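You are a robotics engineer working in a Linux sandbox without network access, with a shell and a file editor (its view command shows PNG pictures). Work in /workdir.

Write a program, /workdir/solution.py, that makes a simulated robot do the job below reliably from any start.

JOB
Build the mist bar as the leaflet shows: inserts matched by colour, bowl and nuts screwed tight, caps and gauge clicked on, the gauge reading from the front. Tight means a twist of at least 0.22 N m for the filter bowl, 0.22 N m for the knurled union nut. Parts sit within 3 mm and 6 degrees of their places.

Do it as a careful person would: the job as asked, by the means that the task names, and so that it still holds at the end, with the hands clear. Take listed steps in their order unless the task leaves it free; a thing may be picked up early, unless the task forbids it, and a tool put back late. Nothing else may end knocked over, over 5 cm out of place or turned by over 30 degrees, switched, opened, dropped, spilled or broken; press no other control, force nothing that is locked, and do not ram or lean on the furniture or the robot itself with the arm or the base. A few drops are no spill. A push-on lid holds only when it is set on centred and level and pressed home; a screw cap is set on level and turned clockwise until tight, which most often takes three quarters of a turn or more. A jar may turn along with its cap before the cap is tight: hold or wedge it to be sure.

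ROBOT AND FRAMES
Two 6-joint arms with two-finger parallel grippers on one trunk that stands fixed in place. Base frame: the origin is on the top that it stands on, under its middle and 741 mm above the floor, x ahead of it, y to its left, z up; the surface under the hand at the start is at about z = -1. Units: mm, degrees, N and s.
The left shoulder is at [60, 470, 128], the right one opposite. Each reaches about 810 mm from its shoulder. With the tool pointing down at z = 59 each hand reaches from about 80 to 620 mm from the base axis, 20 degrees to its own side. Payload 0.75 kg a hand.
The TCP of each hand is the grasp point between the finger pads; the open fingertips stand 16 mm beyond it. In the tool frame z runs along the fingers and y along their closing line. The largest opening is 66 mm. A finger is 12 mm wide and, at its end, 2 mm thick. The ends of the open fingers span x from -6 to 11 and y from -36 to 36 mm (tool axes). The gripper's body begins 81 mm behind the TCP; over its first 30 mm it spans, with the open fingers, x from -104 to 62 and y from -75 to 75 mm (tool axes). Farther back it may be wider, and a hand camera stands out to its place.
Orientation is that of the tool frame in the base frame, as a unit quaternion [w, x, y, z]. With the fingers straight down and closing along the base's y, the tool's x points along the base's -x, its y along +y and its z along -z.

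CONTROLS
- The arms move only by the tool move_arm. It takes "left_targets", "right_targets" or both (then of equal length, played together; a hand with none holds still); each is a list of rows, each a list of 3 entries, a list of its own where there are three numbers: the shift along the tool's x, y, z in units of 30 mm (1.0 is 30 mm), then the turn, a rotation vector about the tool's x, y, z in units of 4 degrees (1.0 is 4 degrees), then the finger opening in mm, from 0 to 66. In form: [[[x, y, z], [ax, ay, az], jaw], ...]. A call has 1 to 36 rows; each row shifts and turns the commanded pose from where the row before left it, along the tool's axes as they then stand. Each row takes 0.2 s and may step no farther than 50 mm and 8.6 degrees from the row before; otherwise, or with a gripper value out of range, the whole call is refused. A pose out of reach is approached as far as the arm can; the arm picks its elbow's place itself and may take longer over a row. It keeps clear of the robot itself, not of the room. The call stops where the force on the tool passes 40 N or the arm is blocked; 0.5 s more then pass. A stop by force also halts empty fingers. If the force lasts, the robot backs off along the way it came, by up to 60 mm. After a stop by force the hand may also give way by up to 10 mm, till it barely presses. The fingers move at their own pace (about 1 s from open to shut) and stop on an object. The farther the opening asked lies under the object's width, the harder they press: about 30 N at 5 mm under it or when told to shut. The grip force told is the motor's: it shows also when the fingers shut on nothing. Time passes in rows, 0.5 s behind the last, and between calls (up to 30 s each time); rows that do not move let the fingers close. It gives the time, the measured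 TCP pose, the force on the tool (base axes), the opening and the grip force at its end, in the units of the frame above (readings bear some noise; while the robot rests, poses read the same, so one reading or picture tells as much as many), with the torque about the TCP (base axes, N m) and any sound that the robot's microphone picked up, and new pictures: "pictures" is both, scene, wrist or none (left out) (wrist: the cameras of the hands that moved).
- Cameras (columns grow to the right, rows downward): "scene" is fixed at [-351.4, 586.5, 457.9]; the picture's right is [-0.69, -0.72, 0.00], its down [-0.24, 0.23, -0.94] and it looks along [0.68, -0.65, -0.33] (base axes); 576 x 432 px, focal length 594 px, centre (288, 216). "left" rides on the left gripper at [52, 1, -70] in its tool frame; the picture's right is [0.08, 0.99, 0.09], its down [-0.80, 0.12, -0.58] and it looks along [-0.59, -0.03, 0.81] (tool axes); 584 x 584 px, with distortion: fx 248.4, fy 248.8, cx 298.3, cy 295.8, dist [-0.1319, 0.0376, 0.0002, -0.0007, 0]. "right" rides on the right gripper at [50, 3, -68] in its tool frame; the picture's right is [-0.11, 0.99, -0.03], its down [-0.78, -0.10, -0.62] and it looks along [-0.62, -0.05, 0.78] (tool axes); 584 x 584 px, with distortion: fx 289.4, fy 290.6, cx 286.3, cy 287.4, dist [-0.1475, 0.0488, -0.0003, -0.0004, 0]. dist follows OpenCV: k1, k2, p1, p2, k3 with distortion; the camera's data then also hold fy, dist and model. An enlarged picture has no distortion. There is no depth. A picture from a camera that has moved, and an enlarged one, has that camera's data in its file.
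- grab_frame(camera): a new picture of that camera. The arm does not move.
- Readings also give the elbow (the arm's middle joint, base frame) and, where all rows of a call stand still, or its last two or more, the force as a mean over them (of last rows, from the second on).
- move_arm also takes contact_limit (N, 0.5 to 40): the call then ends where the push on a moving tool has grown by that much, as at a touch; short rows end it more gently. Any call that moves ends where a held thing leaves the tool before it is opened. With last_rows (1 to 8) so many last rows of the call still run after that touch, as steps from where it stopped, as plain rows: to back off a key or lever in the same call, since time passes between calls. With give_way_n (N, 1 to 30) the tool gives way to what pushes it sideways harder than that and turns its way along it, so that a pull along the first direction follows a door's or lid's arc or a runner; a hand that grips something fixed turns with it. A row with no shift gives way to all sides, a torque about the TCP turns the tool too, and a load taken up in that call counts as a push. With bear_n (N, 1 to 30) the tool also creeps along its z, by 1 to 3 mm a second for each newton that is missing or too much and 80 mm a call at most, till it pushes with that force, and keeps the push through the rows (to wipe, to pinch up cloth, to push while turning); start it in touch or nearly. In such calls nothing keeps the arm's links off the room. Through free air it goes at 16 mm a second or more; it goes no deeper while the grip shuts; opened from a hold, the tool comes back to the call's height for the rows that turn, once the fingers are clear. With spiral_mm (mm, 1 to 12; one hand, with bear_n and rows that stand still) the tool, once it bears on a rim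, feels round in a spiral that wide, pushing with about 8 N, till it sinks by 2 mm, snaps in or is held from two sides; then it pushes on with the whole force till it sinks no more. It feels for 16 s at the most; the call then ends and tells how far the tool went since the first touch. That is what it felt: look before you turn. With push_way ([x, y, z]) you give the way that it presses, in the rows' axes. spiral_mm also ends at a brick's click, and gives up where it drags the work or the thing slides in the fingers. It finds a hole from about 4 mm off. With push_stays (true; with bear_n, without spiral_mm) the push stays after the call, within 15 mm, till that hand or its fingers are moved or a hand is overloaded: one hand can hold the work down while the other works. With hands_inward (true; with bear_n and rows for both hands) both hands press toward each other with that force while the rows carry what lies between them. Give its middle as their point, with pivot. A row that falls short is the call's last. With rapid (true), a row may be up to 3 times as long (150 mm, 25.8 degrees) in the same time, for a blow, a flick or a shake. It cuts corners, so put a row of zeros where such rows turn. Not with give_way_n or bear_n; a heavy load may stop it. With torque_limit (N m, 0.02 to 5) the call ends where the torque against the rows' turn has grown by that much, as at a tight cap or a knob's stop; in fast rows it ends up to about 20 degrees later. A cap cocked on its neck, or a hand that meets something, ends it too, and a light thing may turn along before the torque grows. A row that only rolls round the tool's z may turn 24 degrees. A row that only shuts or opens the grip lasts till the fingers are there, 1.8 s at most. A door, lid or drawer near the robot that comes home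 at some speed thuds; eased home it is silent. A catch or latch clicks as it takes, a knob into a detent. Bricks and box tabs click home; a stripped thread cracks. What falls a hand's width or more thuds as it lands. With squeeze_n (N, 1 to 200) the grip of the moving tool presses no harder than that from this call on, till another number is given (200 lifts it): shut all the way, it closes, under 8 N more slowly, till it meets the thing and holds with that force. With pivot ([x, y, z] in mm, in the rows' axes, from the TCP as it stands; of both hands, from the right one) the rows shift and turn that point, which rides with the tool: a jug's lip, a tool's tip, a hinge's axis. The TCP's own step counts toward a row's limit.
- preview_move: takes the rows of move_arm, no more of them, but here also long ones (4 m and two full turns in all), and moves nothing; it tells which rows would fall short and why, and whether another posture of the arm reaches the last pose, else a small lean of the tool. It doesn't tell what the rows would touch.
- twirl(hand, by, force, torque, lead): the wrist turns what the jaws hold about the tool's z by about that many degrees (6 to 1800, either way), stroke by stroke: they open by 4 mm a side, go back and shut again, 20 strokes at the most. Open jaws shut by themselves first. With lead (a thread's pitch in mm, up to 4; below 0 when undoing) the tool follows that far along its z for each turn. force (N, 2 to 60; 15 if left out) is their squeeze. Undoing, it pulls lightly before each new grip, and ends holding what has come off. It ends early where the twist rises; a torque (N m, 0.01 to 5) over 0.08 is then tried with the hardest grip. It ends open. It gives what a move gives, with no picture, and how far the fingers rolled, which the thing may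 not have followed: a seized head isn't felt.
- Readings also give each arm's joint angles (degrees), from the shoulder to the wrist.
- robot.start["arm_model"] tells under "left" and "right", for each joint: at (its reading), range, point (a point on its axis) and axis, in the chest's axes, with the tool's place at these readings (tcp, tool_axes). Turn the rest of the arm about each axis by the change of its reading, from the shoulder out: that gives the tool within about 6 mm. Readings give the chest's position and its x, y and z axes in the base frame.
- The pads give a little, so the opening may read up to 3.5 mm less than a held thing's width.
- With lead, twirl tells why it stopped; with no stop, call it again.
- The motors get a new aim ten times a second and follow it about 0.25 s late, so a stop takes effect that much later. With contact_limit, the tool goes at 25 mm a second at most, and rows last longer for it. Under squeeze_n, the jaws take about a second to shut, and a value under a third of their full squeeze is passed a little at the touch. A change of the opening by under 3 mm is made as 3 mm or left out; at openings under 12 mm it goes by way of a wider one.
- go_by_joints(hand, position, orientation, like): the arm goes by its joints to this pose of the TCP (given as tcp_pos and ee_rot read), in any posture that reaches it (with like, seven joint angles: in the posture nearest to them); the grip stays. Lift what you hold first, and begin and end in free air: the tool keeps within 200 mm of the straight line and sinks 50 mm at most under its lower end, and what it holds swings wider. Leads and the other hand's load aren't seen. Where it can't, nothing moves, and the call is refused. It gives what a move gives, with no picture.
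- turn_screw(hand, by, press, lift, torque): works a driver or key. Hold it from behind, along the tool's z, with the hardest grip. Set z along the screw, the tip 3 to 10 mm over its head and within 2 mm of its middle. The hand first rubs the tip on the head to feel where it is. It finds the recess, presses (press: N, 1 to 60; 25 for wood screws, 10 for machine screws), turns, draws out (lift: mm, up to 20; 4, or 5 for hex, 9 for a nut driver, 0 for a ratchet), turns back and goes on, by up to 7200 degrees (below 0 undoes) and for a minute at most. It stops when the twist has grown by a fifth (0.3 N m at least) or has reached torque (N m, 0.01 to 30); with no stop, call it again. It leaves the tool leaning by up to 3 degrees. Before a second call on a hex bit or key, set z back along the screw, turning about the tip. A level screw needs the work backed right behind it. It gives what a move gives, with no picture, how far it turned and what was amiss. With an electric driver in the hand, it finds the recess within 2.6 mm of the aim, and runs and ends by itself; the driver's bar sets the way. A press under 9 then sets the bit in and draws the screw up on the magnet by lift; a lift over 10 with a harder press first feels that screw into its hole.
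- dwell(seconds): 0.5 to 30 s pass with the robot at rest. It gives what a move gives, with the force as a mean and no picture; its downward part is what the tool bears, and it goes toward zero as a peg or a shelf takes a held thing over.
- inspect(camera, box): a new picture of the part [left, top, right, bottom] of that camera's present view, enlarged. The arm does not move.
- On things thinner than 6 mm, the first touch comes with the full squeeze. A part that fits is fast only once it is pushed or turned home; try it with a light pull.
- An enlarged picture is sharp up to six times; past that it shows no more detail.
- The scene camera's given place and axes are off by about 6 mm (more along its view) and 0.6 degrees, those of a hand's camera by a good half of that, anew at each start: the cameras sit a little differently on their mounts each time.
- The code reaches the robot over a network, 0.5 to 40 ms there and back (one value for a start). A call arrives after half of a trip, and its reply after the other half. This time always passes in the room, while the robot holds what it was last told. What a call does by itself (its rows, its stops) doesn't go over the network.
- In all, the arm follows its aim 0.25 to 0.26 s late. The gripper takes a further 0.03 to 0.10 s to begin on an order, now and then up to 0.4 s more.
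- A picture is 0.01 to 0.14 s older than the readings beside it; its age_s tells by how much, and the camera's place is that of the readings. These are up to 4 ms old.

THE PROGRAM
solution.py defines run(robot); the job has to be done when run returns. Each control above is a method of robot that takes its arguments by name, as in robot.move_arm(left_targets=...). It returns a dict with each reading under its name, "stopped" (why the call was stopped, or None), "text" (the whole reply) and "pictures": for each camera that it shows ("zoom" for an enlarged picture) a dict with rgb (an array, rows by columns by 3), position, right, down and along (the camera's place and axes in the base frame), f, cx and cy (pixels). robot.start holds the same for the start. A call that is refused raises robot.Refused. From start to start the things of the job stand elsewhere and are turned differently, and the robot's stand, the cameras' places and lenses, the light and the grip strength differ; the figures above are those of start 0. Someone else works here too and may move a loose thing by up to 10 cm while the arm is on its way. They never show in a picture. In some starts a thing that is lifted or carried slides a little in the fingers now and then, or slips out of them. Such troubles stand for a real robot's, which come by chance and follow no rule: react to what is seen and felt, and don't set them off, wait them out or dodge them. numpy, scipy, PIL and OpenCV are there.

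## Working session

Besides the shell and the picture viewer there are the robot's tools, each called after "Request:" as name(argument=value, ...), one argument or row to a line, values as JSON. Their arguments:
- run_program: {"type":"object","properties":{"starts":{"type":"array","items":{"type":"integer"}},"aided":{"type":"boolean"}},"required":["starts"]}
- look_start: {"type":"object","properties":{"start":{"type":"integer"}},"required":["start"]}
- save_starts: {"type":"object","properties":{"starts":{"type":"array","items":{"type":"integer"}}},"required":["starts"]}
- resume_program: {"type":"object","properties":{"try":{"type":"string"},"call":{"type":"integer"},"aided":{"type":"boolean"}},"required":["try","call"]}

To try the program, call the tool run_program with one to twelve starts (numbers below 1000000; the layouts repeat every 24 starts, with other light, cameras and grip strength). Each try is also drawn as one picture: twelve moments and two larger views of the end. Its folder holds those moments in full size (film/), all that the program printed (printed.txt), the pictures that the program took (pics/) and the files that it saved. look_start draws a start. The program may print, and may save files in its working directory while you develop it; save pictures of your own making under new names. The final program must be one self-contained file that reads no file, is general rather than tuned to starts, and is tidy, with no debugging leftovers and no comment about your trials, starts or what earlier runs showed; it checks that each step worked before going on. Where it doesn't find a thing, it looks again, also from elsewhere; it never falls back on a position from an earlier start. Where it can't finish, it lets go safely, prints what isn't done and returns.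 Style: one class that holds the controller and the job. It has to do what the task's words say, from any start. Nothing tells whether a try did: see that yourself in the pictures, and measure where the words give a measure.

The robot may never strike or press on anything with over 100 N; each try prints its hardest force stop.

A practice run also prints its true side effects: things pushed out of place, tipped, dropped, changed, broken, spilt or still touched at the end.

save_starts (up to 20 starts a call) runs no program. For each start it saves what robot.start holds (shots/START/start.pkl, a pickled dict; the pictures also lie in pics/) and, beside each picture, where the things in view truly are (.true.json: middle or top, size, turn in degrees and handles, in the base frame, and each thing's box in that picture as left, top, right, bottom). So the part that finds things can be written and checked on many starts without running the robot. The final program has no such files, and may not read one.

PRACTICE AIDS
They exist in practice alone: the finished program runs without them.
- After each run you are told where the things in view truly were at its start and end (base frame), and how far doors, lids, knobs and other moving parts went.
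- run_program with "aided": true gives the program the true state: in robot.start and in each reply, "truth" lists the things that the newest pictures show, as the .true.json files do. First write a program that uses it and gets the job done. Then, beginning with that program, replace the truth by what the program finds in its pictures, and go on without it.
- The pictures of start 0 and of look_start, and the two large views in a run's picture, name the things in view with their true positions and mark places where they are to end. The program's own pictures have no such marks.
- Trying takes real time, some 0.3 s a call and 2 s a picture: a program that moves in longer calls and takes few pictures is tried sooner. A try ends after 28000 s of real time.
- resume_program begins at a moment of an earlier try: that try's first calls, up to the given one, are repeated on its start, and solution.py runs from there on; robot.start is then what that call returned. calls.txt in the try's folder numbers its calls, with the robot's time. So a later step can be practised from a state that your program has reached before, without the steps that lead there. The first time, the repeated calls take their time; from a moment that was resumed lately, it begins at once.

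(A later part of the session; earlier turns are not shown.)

Request:
run_program(
  starts=[74,77,30,31,33,34,35,36,37,39,40,41],
)

```text
start 74: the program ran to its end; ended at 1531 s after 1211 calls; force stops 0; side effects: none; picture: runs/046_start74/film.png
truly, at the start (base frame, mm): filter seal middle [111.0, 304.0, 15.0], turned 55.0 degrees; filter screen middle [155.0, 65.0, 21.0], turned -98.0 degrees; flow insert middle [165.0, -351.0, 15.0], turned -159.0 degrees; riser tube middle [326.0, -366.0, 35.0], turned 80.0 degrees; flow insert middle [161.0, -238.0, 15.0], turned -90.0 degrees; riser tube middle [353.0, -437.0, 26.0], turned -68.0 degrees; flow insert middle [163.0, -295.0, 15.0], turned 166.0 degrees; riser tube middle [105.0, -130.0, 26.0], turned -48.0 degrees; filter bowl middle [195.0, 344.0, 24.0], turned 117.0 degrees; pressure gauge middle [184.0, 223.0, 28.0], turned 138.0 degrees; knurled union nut middle [266.0, -224.0, 12.0], turned -18.0 degrees; mist cap middle [221.0, -235.0, 12.0], turned 73.0 degrees; knurled union nut middle [263.0, -294.0, 12.0], turned 101.0 degrees; mist cap middle [219.0, -280.0, 12.0], turned 5.0 degrees; knurled union nut middle [265.0, -354.0, 12.0], turned 49.0 degrees; mist cap middle [215.0, -364.0, 12.0], turned -83.0 degrees
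truly, at the end (base frame, mm): filter seal middle [266.0, 93.0, 44.0], turned 105.0 degrees; riser tube middle [255.0, -147.0, 88.0], turned 123.0 degrees; riser tube middle [258.0, -88.0, 88.0], turned -20.0 degrees; riser tube middle [261.0, -30.0, 88.0], turned -74.0 degrees; filter bowl middle [266.0, 93.0, 76.0], turned -15.0 degrees; pressure gauge middle [263.0, 29.0, 60.0], turned -93.0 degrees; knurled union nut middle [260.0, -30.0, 54.0], turned -63.0 degrees; mist cap middle [261.0, -30.0, 122.0], turned 155.0 degrees; knurled union nut middle [258.0, -88.0, 54.0], turned 87.0 degrees; mist cap middle [258.0, -88.0, 122.0], turned 17.0 degrees; knurled union nut middle [255.0, -147.0, 54.0], turned 51.0 degrees; mist cap middle [255.0, -147.0, 122.0], turned 17.0 degrees; thumb nut middle [276.0, 754.0, 101.0], turned -93.0 degrees; outlet parts board middle [243.0, -291.0, 3.0], turned -88.0 degrees; pump cover middle [279.0, 809.0, 82.0], turned -93.0 degrees; cracked roller middle [267.0, 791.0, 55.0], turned -93.0 degrees
Setback: the cap isn't where it was seen
The mist bar is built.

start 77: the program ran to its end; ended at 1857 s after 1230 calls; force stops 0; side effects: none; picture: runs/046_start77/film.png
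truly, at the start (base frame, mm): filter seal middle [295.0, 360.0, 17.0], turned -42.0 degrees; filter screen middle [149.0, 5.0, 23.0], turned 124.0 degrees; flow insert middle [207.0, -371.0, 17.0], turned 96.0 degrees; riser tube middle [170.0, 117.0, 28.0], turned 51.0 degrees; flow insert middle [220.0, -264.0, 17.0], turned -30.0 degrees; riser tube middle [339.0, -40.0, 28.0], turned -179.0 degrees; flow insert middle [199.0, -308.0, 17.0], turned 25.0 degrees; filter bowl middle [336.0, 428.0, 27.0], turned -2.0 degrees; pressure gauge middle [412.0, 381.0, 22.0], turned 65.0 degrees; knurled union nut middle [301.0, -231.0, 13.0], turned -57.0 degrees; mist cap middle [255.0, -244.0, 13.0], turned 98.0 degrees; knurled union nut middle [324.0, -305.0, 13.0], turned 121.0 degrees; mist cap middle [259.0, -299.0, 13.0], turned 93.0 degrees; knurled union nut middle [312.0, -359.0, 13.0], turned -57.0 degrees; mist cap middle [252.0, -373.0, 13.0], turned -127.0 degrees; leaflet middle [594.0, 33.0, 128.0], turned -90.0 degrees
truly, at the end (base frame, mm): filter seal middle [256.0, 179.0, 49.0], turned -65.0 degrees; riser tube middle [257.0, 41.0, 99.0], turned 83.0 degrees; riser tube middle [257.0, -25.0, 99.0], turned -173.0 degrees; riser tube middle [258.0, -91.0, 99.0], turned -113.0 degrees; filter bowl middle [255.0, 179.0, 85.0], turned 37.0 degrees; pressure gauge middle [256.0, 107.0, 67.0], turned -89.0 degrees; knurled union nut middle [257.0, -25.0, 60.0], turned 64.0 degrees; mist cap middle [257.0, -25.0, 137.0], turned 102.0 degrees; knurled union nut middle [256.0, 41.0, 60.0], turned 99.0 degrees; mist cap middle [258.0, -91.0, 137.0], turned 118.0 degrees; knurled union nut middle [257.0, -91.0, 60.0], turned 123.0 degrees; filter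 parts board middle [357.0, 358.0, 7.0], turned -48.0 degrees; outlet parts board middle [289.0, -297.0, 2.0], turned -83.0 degrees
Setback: the insert isn't where it was seen
The mist bar is built.

start 30: the program ran to its end; ended at 263 s after 92 calls; force stops 0; side effects: none; picture: runs/046_start30/film.png
truly, at the start (base frame, mm): filter seal middle [215.0, 345.0, 14.0], turned -40.0 degrees; filter screen middle [433.0, 72.0, 19.0], turned 25.0 degrees; flow insert middle [64.0, -228.0, 14.0], turned -179.0 degrees; riser tube middle [440.0, 16.0, 24.0], turned 151.0 degrees; flow insert middle [130.0, -132.0, 14.0], turned -1.0 degrees; riser tube middle [280.0, -407.0, 24.0], turned 39.0 degrees; flow insert middle [97.0, -180.0, 14.0], turned 125.0 degrees; riser tube middle [395.0, -242.0, 24.0], turned -71.0 degrees; filter bowl middle [288.0, 466.0, 20.0], turned 66.0 degrees; pressure gauge middle [352.0, 269.0, 9.0], turned -81.0 degrees; knurled union nut middle [232.0, -198.0, 10.0], turned 154.0 degrees; mist cap middle [172.0, -167.0, 10.0], turned 140.0 degrees; knurled union nut middle [182.0, -255.0, 10.0], turned 37.0 degrees; mist cap middle [155.0, -204.0, 10.0], turned 51.0 degrees; knurled union nut middle [147.0, -290.0, 10.0], turned -75.0 degrees; mist cap middle [124.0, -262.0, 10.0], turned -33.0 degrees
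truly, at the end (base frame, mm): filter seal middle [215.0, 345.0, 14.0], turned -40.0 degrees; filter screen middle [433.0, 72.0, 19.0], turned 25.0 degrees; flow insert middle [64.0, -228.0, 14.0], turned -179.0 degrees; riser tube middle [440.0, 16.0, 24.0], turned 151.0 degrees; flow insert middle [130.0, -132.0, 14.0], turned -1.0 degrees; riser tube middle [280.0, -407.0, 24.0], turned 39.0 degrees; flow insert middle [97.0, -180.0, 14.0], turned 125.0 degrees; riser tube middle [395.0, -242.0, 24.0], turned -71.0 degrees; filter bowl middle [278.0, 143.0, 81.0], turned -48.0 degrees; pressure gauge middle [352.0, 269.0, 9.0], turned -81.0 degrees; knurled union nut middle [232.0, -198.0, 10.0], turned 154.0 degrees; mist cap middle [172.0, -167.0, 10.0], turned 140.0 degrees; knurled union nut middle [182.0, -255.0, 10.0], turned 37.0 degrees; mist cap middle [155.0, -204.0, 10.0], turned 51.0 degrees; knurled union nut middle [147.0, -290.0, 10.0], turned -75.0 degrees; mist cap middle [124.0, -262.0, 10.0], turned -33.0 degrees
Setback: the seal can't be taken where it was seen
Setback: the seal can't be taken where it was seen
Setback: the seal can't be taken where it was seen
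Setback: the seal can't be taken where it was seen

start 31: the program ran to its end; ended at 1665 s after 1316 calls; force stops 0; side effects: none; picture: runs/046_start31/film.png
truly, at the start (base frame, mm): filter seal middle [232.0, 440.0, 23.0], turned -88.0 degrees; filter screen middle [123.0, 130.0, 28.0], turned 130.0 degrees; flow insert middle [62.0, -212.0, 23.0], turned -56.0 degrees; riser tube middle [387.0, -180.0, 33.0], turned 7.0 degrees; flow insert middle [119.0, -109.0, 23.0], turned -173.0 degrees; riser tube middle [319.0, -6.0, 33.0], turned -88.0 degrees; flow insert middle [90.0, -160.0, 23.0], turned -146.0 degrees; filter bowl middle [317.0, 418.0, 32.0], turned 92.0 degrees; pressure gauge middle [331.0, 281.0, 18.0], turned 14.0 degrees; knurled union nut middle [238.0, -158.0, 19.0], turned 111.0 degrees; mist cap middle [164.0, -147.0, 19.0], turned 2.0 degrees; knurled union nut middle [186.0, -207.0, 19.0], turned 158.0 degrees; mist cap middle [128.0, -189.0, 19.0], turned -56.0 degrees; knurled union nut middle [163.0, -276.0, 19.0], turned -99.0 degrees; mist cap middle [111.0, -251.0, 19.0], turned 80.0 degrees; leaflet middle [541.0, -31.0, 133.0], turned -94.0 degrees
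truly, at the end (base frame, mm): filter seal middle [191.0, 191.0, 52.0], turned -106.0 degrees; riser tube middle [186.0, 2.0, 98.0], turned 53.0 degrees; riser tube middle [188.0, 64.0, 98.0], turned -110.0 degrees; riser tube middle [185.0, -59.0, 98.0], turned -153.0 degrees; filter bowl middle [191.0, 190.0, 85.0], turned 114.0 degrees; pressure gauge middle [189.0, 124.0, 69.0], turned -91.0 degrees; knurled union nut middle [188.0, 63.0, 63.0], turned -46.0 degrees; mist cap middle [185.0, -59.0, 133.0], turned -24.0 degrees; knurled union nut middle [185.0, -59.0, 63.0], turned 153.0 degrees; mist cap middle [186.0, 2.0, 134.0], turned -92.0 degrees; knurled union nut middle [187.0, 2.0, 63.0], turned -96.0 degrees; mist cap middle [188.0, 64.0, 133.0], turned -67.0 degrees; filter parts board middle [273.0, 400.0, 14.0], turned -91.0 degrees
Setback: the bowl isn't where it was seen
Setback: the gauge slipped out of the fingers
The mist bar is built.

start 33: the program ran to its end; ended at 1461 s after 1157 calls; force stops 0; side effects: none; picture: runs/046_start33/film.png
truly, at the start (base frame, mm): filter screen middle [355.0, 233.0, 26.0], turned -75.0 degrees; flow insert middle [205.0, -365.0, 20.0], turned 113.0 degrees; riser tube middle [169.0, -201.0, 32.0], turned -129.0 degrees; flow insert middle [215.0, -242.0, 20.0], turned -125.0 degrees; riser tube middle [346.0, 99.0, 32.0], turned 113.0 degrees; flow insert middle [222.0, -328.0, 20.0], turned -165.0 degrees; riser tube middle [112.0, -320.0, 32.0], turned -49.0 degrees; filter bowl middle [240.0, 301.0, 30.0], turned 88.0 degrees; pressure gauge middle [262.0, 217.0, 25.0], turned -156.0 degrees; knurled union nut middle [316.0, -249.0, 16.0], turned -16.0 degrees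; mist cap middle [265.0, -251.0, 17.0], turned -51.0 degrees; knurled union nut middle [310.0, -300.0, 16.0], turned -59.0 degrees; mist cap middle [270.0, -309.0, 17.0], turned 145.0 degrees; knurled union nut middle [311.0, -382.0, 16.0], turned 130.0 degrees; mist cap middle [266.0, -370.0, 17.0], turned 47.0 degrees; outlet parts board middle [297.0, -311.0, 6.0], turned -95.0 degrees
truly, at the end (base frame, mm): filter seal middle [229.0, 99.0, 51.0], turned 97.0 degrees; filter screen middle [229.0, 99.0, 78.0], turned -98.0 degrees; riser tube middle [238.0, -97.0, 99.0], turned -135.0 degrees; riser tube middle [235.0, -34.0, 99.0], turned 91.0 degrees; riser tube middle [241.0, -160.0, 99.0], turned -65.0 degrees; filter bowl middle [229.0, 99.0, 86.0], turned -169.0 degrees; pressure gauge middle [233.0, 30.0, 68.0], turned -88.0 degrees; knurled union nut middle [235.0, -33.0, 62.0], turned -41.0 degrees; knurled union nut middle [238.0, -97.0, 62.0], turned -54.0 degrees; mist cap middle [238.0, -97.0, 135.0], turned -147.0 degrees; knurled union nut middle [241.0, -160.0, 62.0], turned 124.0 degrees; mist cap middle [241.0, -160.0, 135.0], turned 13.0 degrees; outlet parts board middle [297.0, -311.0, 6.0], turned -95.0 degrees; filter parts board middle [200.0, 276.0, 11.0], turned -72.0 degrees
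The mist bar is built.

start 34: the program ran to its end; ended at 1839 s after 1253 calls; force stops 0; side effects: none; picture: runs/046_start34/film.png
truly, at the start (base frame, mm): filter seal middle [300.0, 444.0, 21.0], turned -105.0 degrees; filter screen middle [338.0, 53.0, 27.0], turned 40.0 degrees; flow insert middle [107.0, -219.0, 21.0], turned 19.0 degrees; riser tube middle [366.0, -265.0, 32.0], turned 112.0 degrees; flow insert middle [129.0, -101.0, 21.0], turned -176.0 degrees; riser tube middle [412.0, -157.0, 32.0], turned 96.0 degrees; flow insert middle [118.0, -160.0, 21.0], turned -35.0 degrees; riser tube middle [428.0, 87.0, 32.0], turned 67.0 degrees; filter bowl middle [389.0, 557.0, 21.0], turned 72.0 degrees; pressure gauge middle [369.0, 347.0, 26.0], turned 170.0 degrees; knurled union nut middle [237.0, -133.0, 17.0], turned -32.0 degrees; mist cap middle [206.0, -97.0, 18.0], turned 13.0 degrees; knurled union nut middle [241.0, -188.0, 17.0], turned -92.0 degrees; mist cap middle [159.0, -177.0, 18.0], turned -18.0 degrees; knurled union nut middle [226.0, -244.0, 17.0], turned 20.0 degrees; mist cap middle [165.0, -228.0, 18.0], turned 144.0 degrees
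truly, at the end (base frame, mm): filter seal middle [243.0, 194.0, 51.0], turned -161.0 degrees; filter screen middle [243.0, 194.0, 77.0], turned 46.0 degrees; riser tube middle [266.0, -60.0, 98.0], turned 138.0 degrees; riser tube middle [260.0, 2.0, 98.0], turned 126.0 degrees; riser tube middle [254.0, 65.0, 98.0], turned 2.0 degrees; filter bowl middle [243.0, 194.0, 85.0], turned -72.0 degrees; pressure gauge middle [249.0, 126.0, 68.0], turned -85.0 degrees; knurled union nut middle [254.0, 64.0, 62.0], turned 129.0 degrees; mist cap middle [260.0, 2.0, 134.0], turned -86.0 degrees; knurled union nut middle [265.0, -59.0, 62.0], turned 133.0 degrees; mist cap middle [254.0, 65.0, 134.0], turned -39.0 degrees; knurled union nut middle [260.0, 2.0, 62.0], turned -130.0 degrees; mist cap middle [266.0, -60.0, 134.0], turned 163.0 degrees; filter parts board middle [344.0, 405.0, 12.0], turned -88.0 degrees
The mist bar is built.

start 35: the program ran to its end; ended at 1737 s after 1179 calls; force stops 0; side effects: none; picture: runs/046_start35/film.png
truly, at the start (base frame, mm): filter seal middle [112.0, -290.0, 18.0], turned -67.0 degrees; filter screen middle [-63.0, -185.0, 25.0], turned 110.0 degrees; flow insert middle [590.0, 179.0, 18.0], turned -178.0 degrees; riser tube middle [369.0, 490.0, 30.0], turned 118.0 degrees; flow insert middle [516.0, 105.0, 18.0], turned 97.0 degrees; riser tube middle [295.0, 55.0, 30.0], turned -102.0 degrees; flow insert middle [553.0, 154.0, 18.0], turned 132.0 degrees; riser tube middle [201.0, 150.0, 30.0], turned -131.0 degrees; filter bowl middle [43.0, -248.0, 35.0], turned -47.0 degrees; pressure gauge middle [86.0, -174.0, 32.0], turned 47.0 degrees; knurled union nut middle [423.0, 181.0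, 14.0], turned 107.0 degrees; mist cap middle [483.0, 142.0, 15.0], turned -22.0 degrees; knurled union nut middle [476.0, 215.0, 14.0], turned -19.0 degrees; mist cap middle [512.0, 196.0, 15.0], turned -106.0 degrees; knurled union nut middle [489.0, 264.0, 14.0], turned -11.0 degrees; mist cap middle [544.0, 239.0, 15.0], turned 145.0 degrees
truly, at the end (base frame, mm): filter seal middle [137.0, -37.0, 49.0], turned 4.0 degrees; flow insert middle [222.0, 64.0, 61.0], turned 142.0 degrees; riser tube middle [303.0, 161.0, 97.0], turned 61.0 degrees; riser tube middle [222.0, 64.0, 97.0], turned -119.0 degrees; flow insert middle [303.0, 162.0, 61.0], turned 116.0 degrees; riser tube middle [262.0, 113.0, 97.0], turned -152.0 degrees; filter bowl middle [137.0, -38.0, 84.0], turned 59.0 degrees; pressure gauge middle [181.0, 16.0, 66.0], turned 51.0 degrees; knurled union nut middle [222.0, 64.0, 60.0], turned -28.0 degrees; mist cap middle [222.0, 64.0, 133.0], turned -127.0 degrees; knurled union nut middle [262.0, 113.0, 60.0], turned -119.0 degrees; mist cap middle [262.0, 113.0, 133.0], turned -129.0 degrees; knurled union nut middle [302.0, 162.0, 60.0], turned -150.0 degrees; mist cap middle [303.0, 161.0, 133.0], turned -171.0 degrees
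The mist bar is built.

start 36: the program ran to its end; ended at 1739 s after 1145 calls; force stops 0; side effects: none; picture: runs/046_start36/film.png
truly, at the start (base frame, mm): filter seal middle [126.0, -321.0, 15.0], turned -64.0 degrees; filter screen middle [-91.0, -267.0, 21.0], turned -97.0 degrees; flow insert middle [307.0, 195.0, 15.0], turned 94.0 degrees; riser tube middle [246.0, -44.0, 26.0], turned -113.0 degrees; flow insert middle [260.0, 95.0, 15.0], turned 168.0 degrees; riser tube middle [79.0, 35.0, 26.0], turned -121.0 degrees; flow insert middle [305.0, 159.0, 15.0], turned -42.0 degrees; riser tube middle [88.0, 244.0, 26.0], turned 121.0 degrees; filter bowl middle [76.0, -271.0, 25.0], turned 51.0 degrees; pressure gauge middle [19.0, -168.0, 10.0], turned -90.0 degrees; knurled union nut middle [175.0, 144.0, 11.0], turned 160.0 degrees; mist cap middle [225.0, 117.0, 12.0], turned 2.0 degrees; knurled union nut middle [210.0, 206.0, 11.0], turned 66.0 degrees; mist cap middle [258.0, 185.0, 12.0], turned 118.0 degrees; knurled union nut middle [217.0, 266.0, 11.0], turned -34.0 degrees; mist cap middle [282.0, 242.0, 12.0], turned -34.0 degrees
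truly, at the end (base frame, mm): filter seal middle [92.0, -162.0, 45.0], turned 25.0 degrees; flow insert middle [122.0, -39.0, 56.0], turned 74.0 degrees; riser tube middle [122.0, -39.0, 91.0], turned -123.0 degrees; flow insert middle [137.0, 20.0, 56.0], turned 146.0 degrees; riser tube middle [137.0, 20.0, 91.0], turned 144.0 degrees; flow insert middle [151.0, 79.0, 56.0], turned -74.0 degrees; riser tube middle [151.0, 79.0, 91.0], turned 120.0 degrees; filter bowl middle [92.0, -162.0, 78.0], turned -137.0 degrees; pressure gauge middle [108.0, -98.0, 61.0], turned 77.0 degrees; knurled union nut middle [151.0, 79.0, 55.0], turned 69.0 degrees; mist cap middle [122.0, -39.0, 125.0], turned -136.0 degrees; knurled union nut middle [122.0, -39.0, 55.0], turned 56.0 degrees; mist cap middle [137.0, 20.0, 125.0], turned 40.0 degrees; knurled union nut middle [137.0, 20.0, 55.0], turned -44.0 degrees; mist cap middle [151.0, 79.0, 125.0], turned -43.0 degrees; outlet parts board middle [228.0, 191.0, 2.0], turned 67.0 degrees
Setback: the fingers are held up on their way down
The mist bar is built.

start 37: the program did not end by itself; ended at 133 s after 61 calls; force stops 0; side effects: none; picture: runs/046_start37/film.png
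truly, at the start (base frame, mm): filter seal middle [296.0, 354.0, 16.0], turned -20.0 degrees; filter screen middle [163.0, 111.0, 4.0], turned -96.0 degrees; flow insert middle [81.0, -279.0, 16.0], turned 92.0 degrees; riser tube middle [362.0, -220.0, 28.0], turned 95.0 degrees; flow insert middle [116.0, -160.0, 16.0], turned 159.0 degrees; riser tube middle [417.0, -174.0, 28.0], turned -123.0 degrees; flow insert middle [99.0, -220.0, 16.0], turned 0.0 degrees; riser tube middle [104.0, -305.0, 11.0], turned 159.0 degrees; filter bowl middle [384.0, 463.0, 16.0], turned 75.0 degrees; pressure gauge middle [334.0, 240.0, 30.0], turned -97.0 degrees; knurled union nut middle [234.0, -206.0, 12.0], turned -31.0 degrees; mist cap middle [171.0, -163.0, 13.0], turned -81.0 degrees; knurled union nut middle [217.0, -265.0, 12.0], turned -45.0 degrees; mist cap middle [145.0, -234.0, 13.0], turned 15.0 degrees; knurled union nut middle [205.0, -316.0, 12.0], turned -29.0 degrees; mist cap middle [157.0, -290.0, 13.0], turned 93.0 degrees
truly, at the end (base frame, mm): filter seal middle [296.0, 354.0, 16.0], turned -20.0 degrees; filter screen middle [163.0, 111.0, 4.0], turned -96.0 degrees; flow insert middle [81.0, -279.0, 16.0], turned 92.0 degrees; riser tube middle [362.0, -220.0, 28.0], turned 95.0 degrees; flow insert middle [116.0, -160.0, 16.0], turned 159.0 degrees; riser tube middle [417.0, -174.0, 28.0], turned -123.0 degrees; flow insert middle [99.0, -220.0, 16.0], turned 0.0 degrees; riser tube middle [104.0, -305.0, 11.0], turned 159.0 degrees; filter bowl middle [384.0, 463.0, 16.0], turned 75.0 degrees; pressure gauge middle [334.0, 240.0, 30.0], turned -97.0 degrees; knurled union nut middle [234.0, -206.0, 12.0], turned -31.0 degrees; mist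 cap middle [171.0, -163.0, 13.0], turned -81.0 degrees; knurled union nut middle [217.0, -265.0, 12.0], turned -45.0 degrees; mist cap middle [145.0, -234.0, 13.0], turned 15.0 degrees; knurled union nut middle [205.0, -316.0, 12.0], turned -29.0 degrees; mist cap middle [157.0, -290.0, 13.0], turned 93.0 degrees

start 39: the program ran to its end; ended at 1480 s after 1196 calls; force stops 0; side effects: none; picture: runs/046_start39/film.png
truly, at the start (base frame, mm): filter seal middle [232.0, 331.0, 24.0], turned -71.0 degrees; filter screen middle [388.0, 88.0, 30.0], turned 58.0 degrees; flow insert middle [323.0, -346.0, 24.0], turned 177.0 degrees; riser tube middle [349.0, -72.0, 35.0], turned 168.0 degrees; flow insert middle [309.0, -245.0, 24.0], turned -91.0 degrees; riser tube middle [178.0, -71.0, 35.0], turned 31.0 degrees; flow insert middle [342.0, -258.0, 24.0], turned -156.0 degrees; riser tube middle [239.0, -204.0, 35.0], turned -161.0 degrees; filter bowl middle [308.0, 324.0, 40.0], turned -41.0 degrees; pressure gauge middle [311.0, 245.0, 37.0], turned -151.0 degrees; knurled union nut middle [420.0, -214.0, 20.0], turned 3.0 degrees; mist cap middle [369.0, -208.0, 20.0], turned -177.0 degrees; knurled union nut middle [425.0, -280.0, 20.0], turned -64.0 degrees; mist cap middle [376.0, -267.0, 20.0], turned -73.0 degrees; knurled union nut middle [436.0, -347.0, 20.0], turned 142.0 degrees; mist cap middle [368.0, -350.0, 20.0], turned 13.0 degrees
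truly, at the end (base frame, mm): filter seal middle [270.0, 130.0, 54.0], turned -102.0 degrees; filter screen middle [270.0, 130.0, 81.0], turned 55.0 degrees; flow insert middle [274.0, -1.0, 67.0], turned -158.0 degrees; riser tube middle [277.0, -64.0, 102.0], turned 176.0 degrees; flow insert middle [277.0, -64.0, 67.0], turned -90.0 degrees; riser tube middle [275.0, -1.0, 102.0], turned 14.0 degrees; flow insert middle [279.0, -127.0, 67.0], turned -131.0 degrees; riser tube middle [279.0, -126.0, 102.0], turned -165.0 degrees; filter bowl middle [270.0, 130.0, 89.0], turned 12.0 degrees; pressure gauge middle [272.0, 62.0, 72.0], turned -88.0 degrees; knurled union nut middle [274.0, -1.0, 66.0], turned -95.0 degrees; mist cap middle [275.0, -1.0, 138.0], turned -152.0 degrees; knurled union nut middle [277.0, -64.0, 66.0], turned -153.0 degrees; mist cap middle [277.0, -64.0, 138.0], turned -37.0 degrees; knurled union nut middle [279.0, -127.0, 66.0], turned 40.0 degrees; mist cap middle [279.0, -126.0, 138.0], turned 100.0 degrees
Setback: the insert isn't felt between the fingers
The mist bar is built.

start 40: the program ran to its end; ended at 1688 s after 1368 calls; force stops 0; side effects: none; picture: runs/046_start40/film.png
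truly, at the start (base frame, mm): filter seal middle [216.0, 402.0, 16.0], turned 55.0 degrees; filter screen middle [383.0, 48.0, 21.0], turned -143.0 degrees; flow insert middle [163.0, -299.0, 16.0], turned 143.0 degrees; riser tube middle [43.0, -279.0, 26.0], turned -139.0 degrees; flow insert middle [162.0, -203.0, 16.0], turned -90.0 degrees; riser tube middle [331.0, 55.0, 26.0], turned -42.0 degrees; flow insert middle [171.0, -244.0, 16.0], turned -80.0 degrees; riser tube middle [535.0, -252.0, 26.0], turned 13.0 degrees; filter bowl middle [289.0, 386.0, 31.0], turned -15.0 degrees; pressure gauge middle [220.0, 244.0, 11.0], turned 43.0 degrees; knurled union nut middle [271.0, -202.0, 12.0], turned -31.0 degrees; mist cap middle [232.0, -205.0, 13.0], turned 166.0 degrees; knurled union nut middle [286.0, -253.0, 12.0], turned -84.0 degrees; mist cap middle [220.0, -238.0, 13.0], turned -100.0 degrees; knurled union nut middle [273.0, -314.0, 12.0], turned 81.0 degrees; mist cap middle [208.0, -289.0, 13.0], turned -107.0 degrees
truly, at the end (base frame, mm): filter seal middle [290.0, 143.0, 44.0], turned 55.0 degrees; filter screen middle [290.0, 143.0, 68.0], turned -148.0 degrees; riser tube middle [248.0, -89.0, 87.0], turned -171.0 degrees; riser tube middle [269.0, 25.0, 87.0], turned -63.0 degrees; riser tube middle [259.0, -32.0, 87.0], turned 44.0 degrees; filter bowl middle [290.0, 143.0, 75.0], turned 55.0 degrees; pressure gauge middle [279.0, 81.0, 60.0], turned -100.0 degrees; knurled union nut middle [259.0, -32.0, 54.0], turned -85.0 degrees; mist cap middle [259.0, -32.0, 120.0], turned 161.0 degrees; knurled union nut middle [269.0, 24.0, 54.0], turned -90.0 degrees; mist cap middle [248.0, -89.0, 120.0], turned -95.0 degrees; knurled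 union nut middle [249.0, -89.0, 54.0], turned 54.0 degrees; mist cap middle [269.0, 25.0, 120.0], turned 48.0 degrees; filter parts board middle [239.0, 352.0, 8.0], turned -114.0 degrees; thumb nut middle [387.0, 797.0, 105.0], turned -100.0 degrees; outlet parts board middle [249.0, -255.0, 3.0], turned -99.0 degrees
Setback: the riser doesn't show on its neck
Setback: the gauge can't be made out between the fingers
Setback: the gauge slipped out of the fingers
The mist bar is built.

start 41: the program ran to its end; ended at 578 s after 335 calls; force stops 0; side effects: none; picture: runs/046_start41/film.png
truly, at the start (base frame, mm): filter seal middle [198.0, 341.0, 18.0], turned 122.0 degrees; filter screen middle [141.0, 229.0, 35.0], turned -72.0 degrees; riser tube middle [334.0, -6.0, 30.0], turned 140.0 degrees; flow insert middle [168.0, -197.0, 18.0], turned -50.0 degrees; riser tube middle [351.0, -438.0, 30.0], turned 0.0 degrees; flow insert middle [157.0, -260.0, 18.0], turned -22.0 degrees; riser tube middle [137.0, -98.0, 30.0], turned -144.0 degrees; filter bowl middle [290.0, 358.0, 29.0], turned -168.0 degrees; pressure gauge middle [266.0, 238.0, 32.0], turned -2.0 degrees; knurled union nut middle [297.0, -210.0, 14.0], turned -6.0 degrees; mist cap middle [233.0, -229.0, 15.0], turned -76.0 degrees; knurled union nut middle [277.0, -270.0, 14.0], turned -152.0 degrees; mist cap middle [210.0, -279.0, 15.0], turned 24.0 degrees; knurled union nut middle [252.0, -349.0, 14.0], turned 176.0 degrees; mist cap middle [195.0, -326.0, 15.0], turned 90.0 degrees; leaflet middle [564.0, -5.0, 117.0], turned -92.0 degrees
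truly, at the end (base frame, mm): filter seal middle [216.0, 327.0, 17.0], turned 110.0 degrees; filter screen middle [136.0, 218.0, 35.0], turned -82.0 degrees; flow insert middle [133.0, -309.0, 18.0], turned 16.0 degrees; riser tube middle [334.0, -6.0, 30.0], turned 140.0 degrees; flow insert middle [168.0, -197.0, 18.0], turned -50.0 degrees; riser tube middle [351.0, -438.0, 30.0], turned 0.0 degrees; flow insert middle [157.0, -260.0, 18.0], turned -22.0 degrees; riser tube middle [137.0, -98.0, 30.0], turned -144.0 degrees; filter bowl middle [376.0, 314.0, 30.0], turned 53.0 degrees; pressure gauge middle [261.0, 206.0, 32.0], turned -12.0 degrees; knurled union nut middle [297.0, -210.0, 14.0], turned -6.0 degrees; mist cap middle [233.0, -229.0, 15.0], turned -76.0 degrees; knurled union nut middle [277.0, -270.0, 14.0], turned -152.0 degrees; mist cap middle [210.0, -279.0, 15.0], turned 24.0 degrees; knurled union nut middle [252.0, -349.0, 14.0], turned 176.0 degrees; mist cap middle [195.0, -326.0, 15.0], turned 90.0 degrees
Setback: the seal isn't where it was seen
Setback: the seal slipped out of the fingers
Setback: a seal isn't found
Setback: the seal isn't where it was seen
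```

```bash
cd /workdir && ls runs | tail -30 && wc -l src/* && python3 tools/sum.py 046 | head -150
```

```text
038_start32
038_start38
039_start25
039_start27
039_start32
039_start38
040_start32
041_start32
042_start32
043_start25
043_start26
043_start27
043_start28
043_start29
043_start38
044_start28
045_start50
045_start53
046_start30
046_start31
046_start33
046_start34
046_start35
046_start36
046_start37
046_start39
046_start40
046_start41
046_start74
046_start77
    60 src/00_head.py
    19 src/05_shapes.py
    44 src/07_bench.py
   111 src/10_math.py
    85 src/20_shape.py
   230 src/30_motion.py
   124 src/40_calib.py
   128 src/50_outline.py
   271 src/60_search.py
   200 src/70_plan.py
   413 src/80_handle.py
   146 src/90_job.py
  1831 total
== 046_start30 sea0@61 sea0@83 sea0@86 sea0@89 sea0@92
   61 stock 16 ['bowl 283,469,18 t78']; scale 0.964; 
   80 SETBACK sea0 "the seal can't be taken where it was seen"); 83 neck fil 0.04 d0.4,1.0,0.2 r0.0,0.0; 83 fitted sea 0.58 d1.2,0.1,-0.5 r0.4,-5.6 #0; 83 recovered []; 
   83 SETBACK sea0 "the seal can't be taken where it was seen"); 86 neck fil 0.04 d0.3,0.1,0.3 r0.0,0.0; 86 fitted sea 0.57 d1.2,0.1,-1.0 r0.8,-5.6 #0; 86 recovered []; 
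   86 SETBACK sea0 "the seal can't be taken where it was seen"); 89 neck fil 0.02 d-0.1,-0.2,0.1 r0.0,0.0; 89 fitted sea 0.60 d1.1,0.2,-0.1 r-0.2,-5.5 #0; 89 recovered []; 
   89 SETBACK sea0 "the seal can't be taken where it was seen"); 92 neck fil 0.03 d0.1,0.2,0.2 r0.0,0.0; 92 fitted sea 0.67 d1.0,-0.2,-0.3 r5.5,-8.8 #1; 92 recovered []; 
   92 SETBACK sea0 "the seal can't be taken where it was seen"); 92 END 16 475s clock 262.7
== 046_start31 sea0@61x3 scr0@126 bow0@164 bow0@167 ins2@345 ins3@381 ins4@410 ris2@440 ris3@482 ris4@510 nut2@539 nut3@715 nut4@931 cap2@1128x2 cap3@1178 cap4@1213x2 gau1@1258 gau1@1270
   61 stock 16 ['bowl 314,419,31 t92']; scale 0.988; 166 locate bow 0.00 d-0.2,-1.0,-0.2 r0.0,0.0; 
   166 SETBACK bow0 "the bowl isn't where it was seen"); 167 recovered ['seal', 'screen']; 173 stock 1 ['bowl 405,285,28 t0']; 259 uns screw 0.8,-1.5,1.2; 340 T bow0 71/0.17 81/0.81 drift 0.6; 360 grip ins 0.52 d0.1,-0.1,2.6 r0.3,0.2 #1; 421 neck por 0.56 d2.6,-0.1,1.7 r0.0,0.0; 581 fitted nut 0.40 d0.3,-0.2,-2.6 r0.1,1.2 #0; 710 T nut2 29/0.37 30/0.45 drift 2.3; 926 T nut3 18/0.43 20/0.50 drift 0.7; 930 fitted nut 0.37 d1.4,-0.0,-3.3 r0.7,-1.9 #0; 966 fitted nut 0.37 d1.8,0.5,-4.9 r0.3,0.3 #0; 1123 T nut4 82/0.41 83/0.45 drift 1.0; 1174 snap; 1210 snap; 1254 snap; 1268 stopped in row 9 (left hand): the held thing left the tool; the commanded pose is now the ; 
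   1268 SETBACK gau1 'the gauge slipped out of the fingers'); 1270 recovered []; 1276 stock 1 ['gauge 330,281,17 t0']; 1309 snap; 1316 END 0 1724s clock 1665.3
== 046_start33 sea0@61x3 scr0@136 bow0@177 ins2@318 ins3@354 ins4@388 ris2@425 ris3@458 ris4@487 nut2@518 nut3@687 nut4@844 cap2@983 cap3@1010x2 cap4@1060 gau1@1098x2
   61 stock 16 ['bowl 233,303,30 t93']; scale 1.032; 313 T bow0 169/0.11 177/0.95 drift 1.3; 528 neck por 0.33 d2.9,-0.0,0.4 r0.0,0.0; 682 T nut2 102/0.17 104/0.14 drift 1.1; 686 fitted nut 0.40 d0.4,0.2,-2.6 r-1.4,-2.5 #0; 839 T nut3 50/0.43 52/0.44 drift 0.5; 978 T nut4 52/0.40 54/0.49 drift 0.7; 1005 snap; 1056 snap; 1093 snap; 1116 grip gau 0.59 d0.3,-0.0,3.1 r0.2,-0.1 #1; 1151 snap; 1157 END 0 1480s clock 1460.6
== 046_start34 sea0@61x3 scr0@132 bow0@170 ins2@316 ins3@349 ins4@378 ris2@411 ris3@442 ris4@473 nut2@500 nut3@664 nut4@853 cap2@1027x2 cap3@1087x3 cap4@1157x2 gau1@1212
   61 stock 16 ['bowl 384,560,21 t93']; scale 1.002; 311 T bow0 83/0.14 93/0.83 drift 1.5; 659 T nut2 39/0.37 40/0.56 drift 1.4; 663 fitted nut 0.29 d-0.3,-0.9,0.1 r-0.9,-0.3 #0; 848 T nut3 82/0.33 84/0.47 drift 0.9; 1022 T nut4 72/0.40 74/0.46 drift 0.4; 1068 fitted cap 0.70 d-2.5,-0.1,3.0 r-0.0,-0.4 #0; 1083 snap; 1120 fitted cap 0.72 d-1.9,0.9,6.3 r0.2,0.1 #0; 1153 snap; 1200 uns press_home -1.3,-1.4,-1.5; 1208 snap; 1246 snap; 1253 END 0 2071s clock 1839.3
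== 046_start35 sea0@63 scr0@107 bow0@146 ins2@297 ins3@330 ins4@364 ris2@401 ris3@433 ris4@469 nut2@504 nut3@660 nut4@832 cap2@980x2 cap3@1029x2 cap4@1079 gau1@1121x2
   63 conf cap 0.59; 63 stock 16 []; scale 1.027; 292 T bow0 0/-0.04 8/1.03 drift 0.4; 388 uns pass_onto 0.5,-1.4,0.6; 655 T nut2 149/0.43 151/0.53 drift 1.1; 659 fitted nut 0.38 d1.7,-0.1,-4.2 r-0.5,-0.8 #0; 827 T nut3 64/0.41 66/0.49 drift 0.6; 975 T nut4 131/0.07 142/0.45 drift 0.5; 1025 snap; 1075 snap; 1116 snap; 1173 snap; 1179 END 0 1887s clock 1736.9
== 046_start36 sea0@67 sea0@74x3 scr0@147 bow0@188 ins2@326 ins3@360 ins4@396 ris2@427 ris3@456 ris4@489 nut2@525 nut3@666 nut4@824 cap2@972 cap3@1002 cap4@1035x2 gau1@1086x2
   63 conf cap 0.58; 65 conf cap 0.59; 67 conf cap 0.58; 67 stock 16 ['bowl 79,-269,26 t92']; scale 0.982; 73 uns reach_down 1.0,-0.2,5.7; 
   73 SETBACK sea0 'the fingers are held up on their way down'); 74 recovered []; 76 locate bow 0.56 d0.4,-11.7,-2.0 r0.7,0.5; 223 fitted bow 0.57 d-0.7,0.2,3.0 r-0.2,-0.0 #0; 321 T bow0 166/0.07 176/0.55 drift 0.4; 574 fitted nut 0.34 d1.4,-0.1,-2.8 r0.5,-0.2 #0; 661 T nut2 47/0.17 58/0.49 drift 0.5; 812 T nut3 75/0.10 79/0.01 drift 1.1; 819 T nut3 14/0.38 16/0.47 drift 0.4; 823 fitted nut 0.35 d1.4,-0.6,-5.3 r-0.1,0.2 #0; 967 T nut4 82/0.41 84/0.38 drift 0.9; 997 snap; 1030 snap; 1082 snap; 1139 snap; 1145 END 0 1940s clock 1738.9Traceback (most recent call last):
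  File "/workdir/tools/sum.py", line 4, in <module>
    L=open(run+'/out.txt').read().splitlines(); o=[]; prev=None; steps=[]
      ~~~~^^^^^^^^^^^^^^^^
FileNotFoundError: [Errno 2] No such file or directory: '/workdir/runs/046_start37/out.txt'
```

```bash
cd /workdir && ls -la runs/046_start37 | head -30; tail -30 runs/046_start37/out.txt; tail -20 runs/046_start37/printed.txt; free -g; nproc
```

```text
total 1900
drwxr-xr-x  4 agent agent    4096 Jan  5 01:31 .
drwxr-xr-x 85 agent agent    4096 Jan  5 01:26 ..
-rw-r--r--  1 agent agent    1133 Jan  1  1970 calls.txt
drwxr-xr-x  2 agent agent    4096 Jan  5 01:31 film
-rw-r--r--  1 agent agent 1795421 Jan  1  1970 film.png
-rw-r--r--  1 agent agent  122621 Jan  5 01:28 log.pkl
drwxr-xr-x  2 agent agent    4096 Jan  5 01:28 pics
-rw-r--r--  1 agent agent       0 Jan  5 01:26 printed.txt
-rw-r--r--  1 agent agent      97 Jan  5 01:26 solution.py
               total        used        free      shared  buff/cache   available
Mem:               3           0           3           0           0           3
Swap:              0           0           0
2tail: cannot open 'runs/046_start37/out.txt' for reading: No such file or directory
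```

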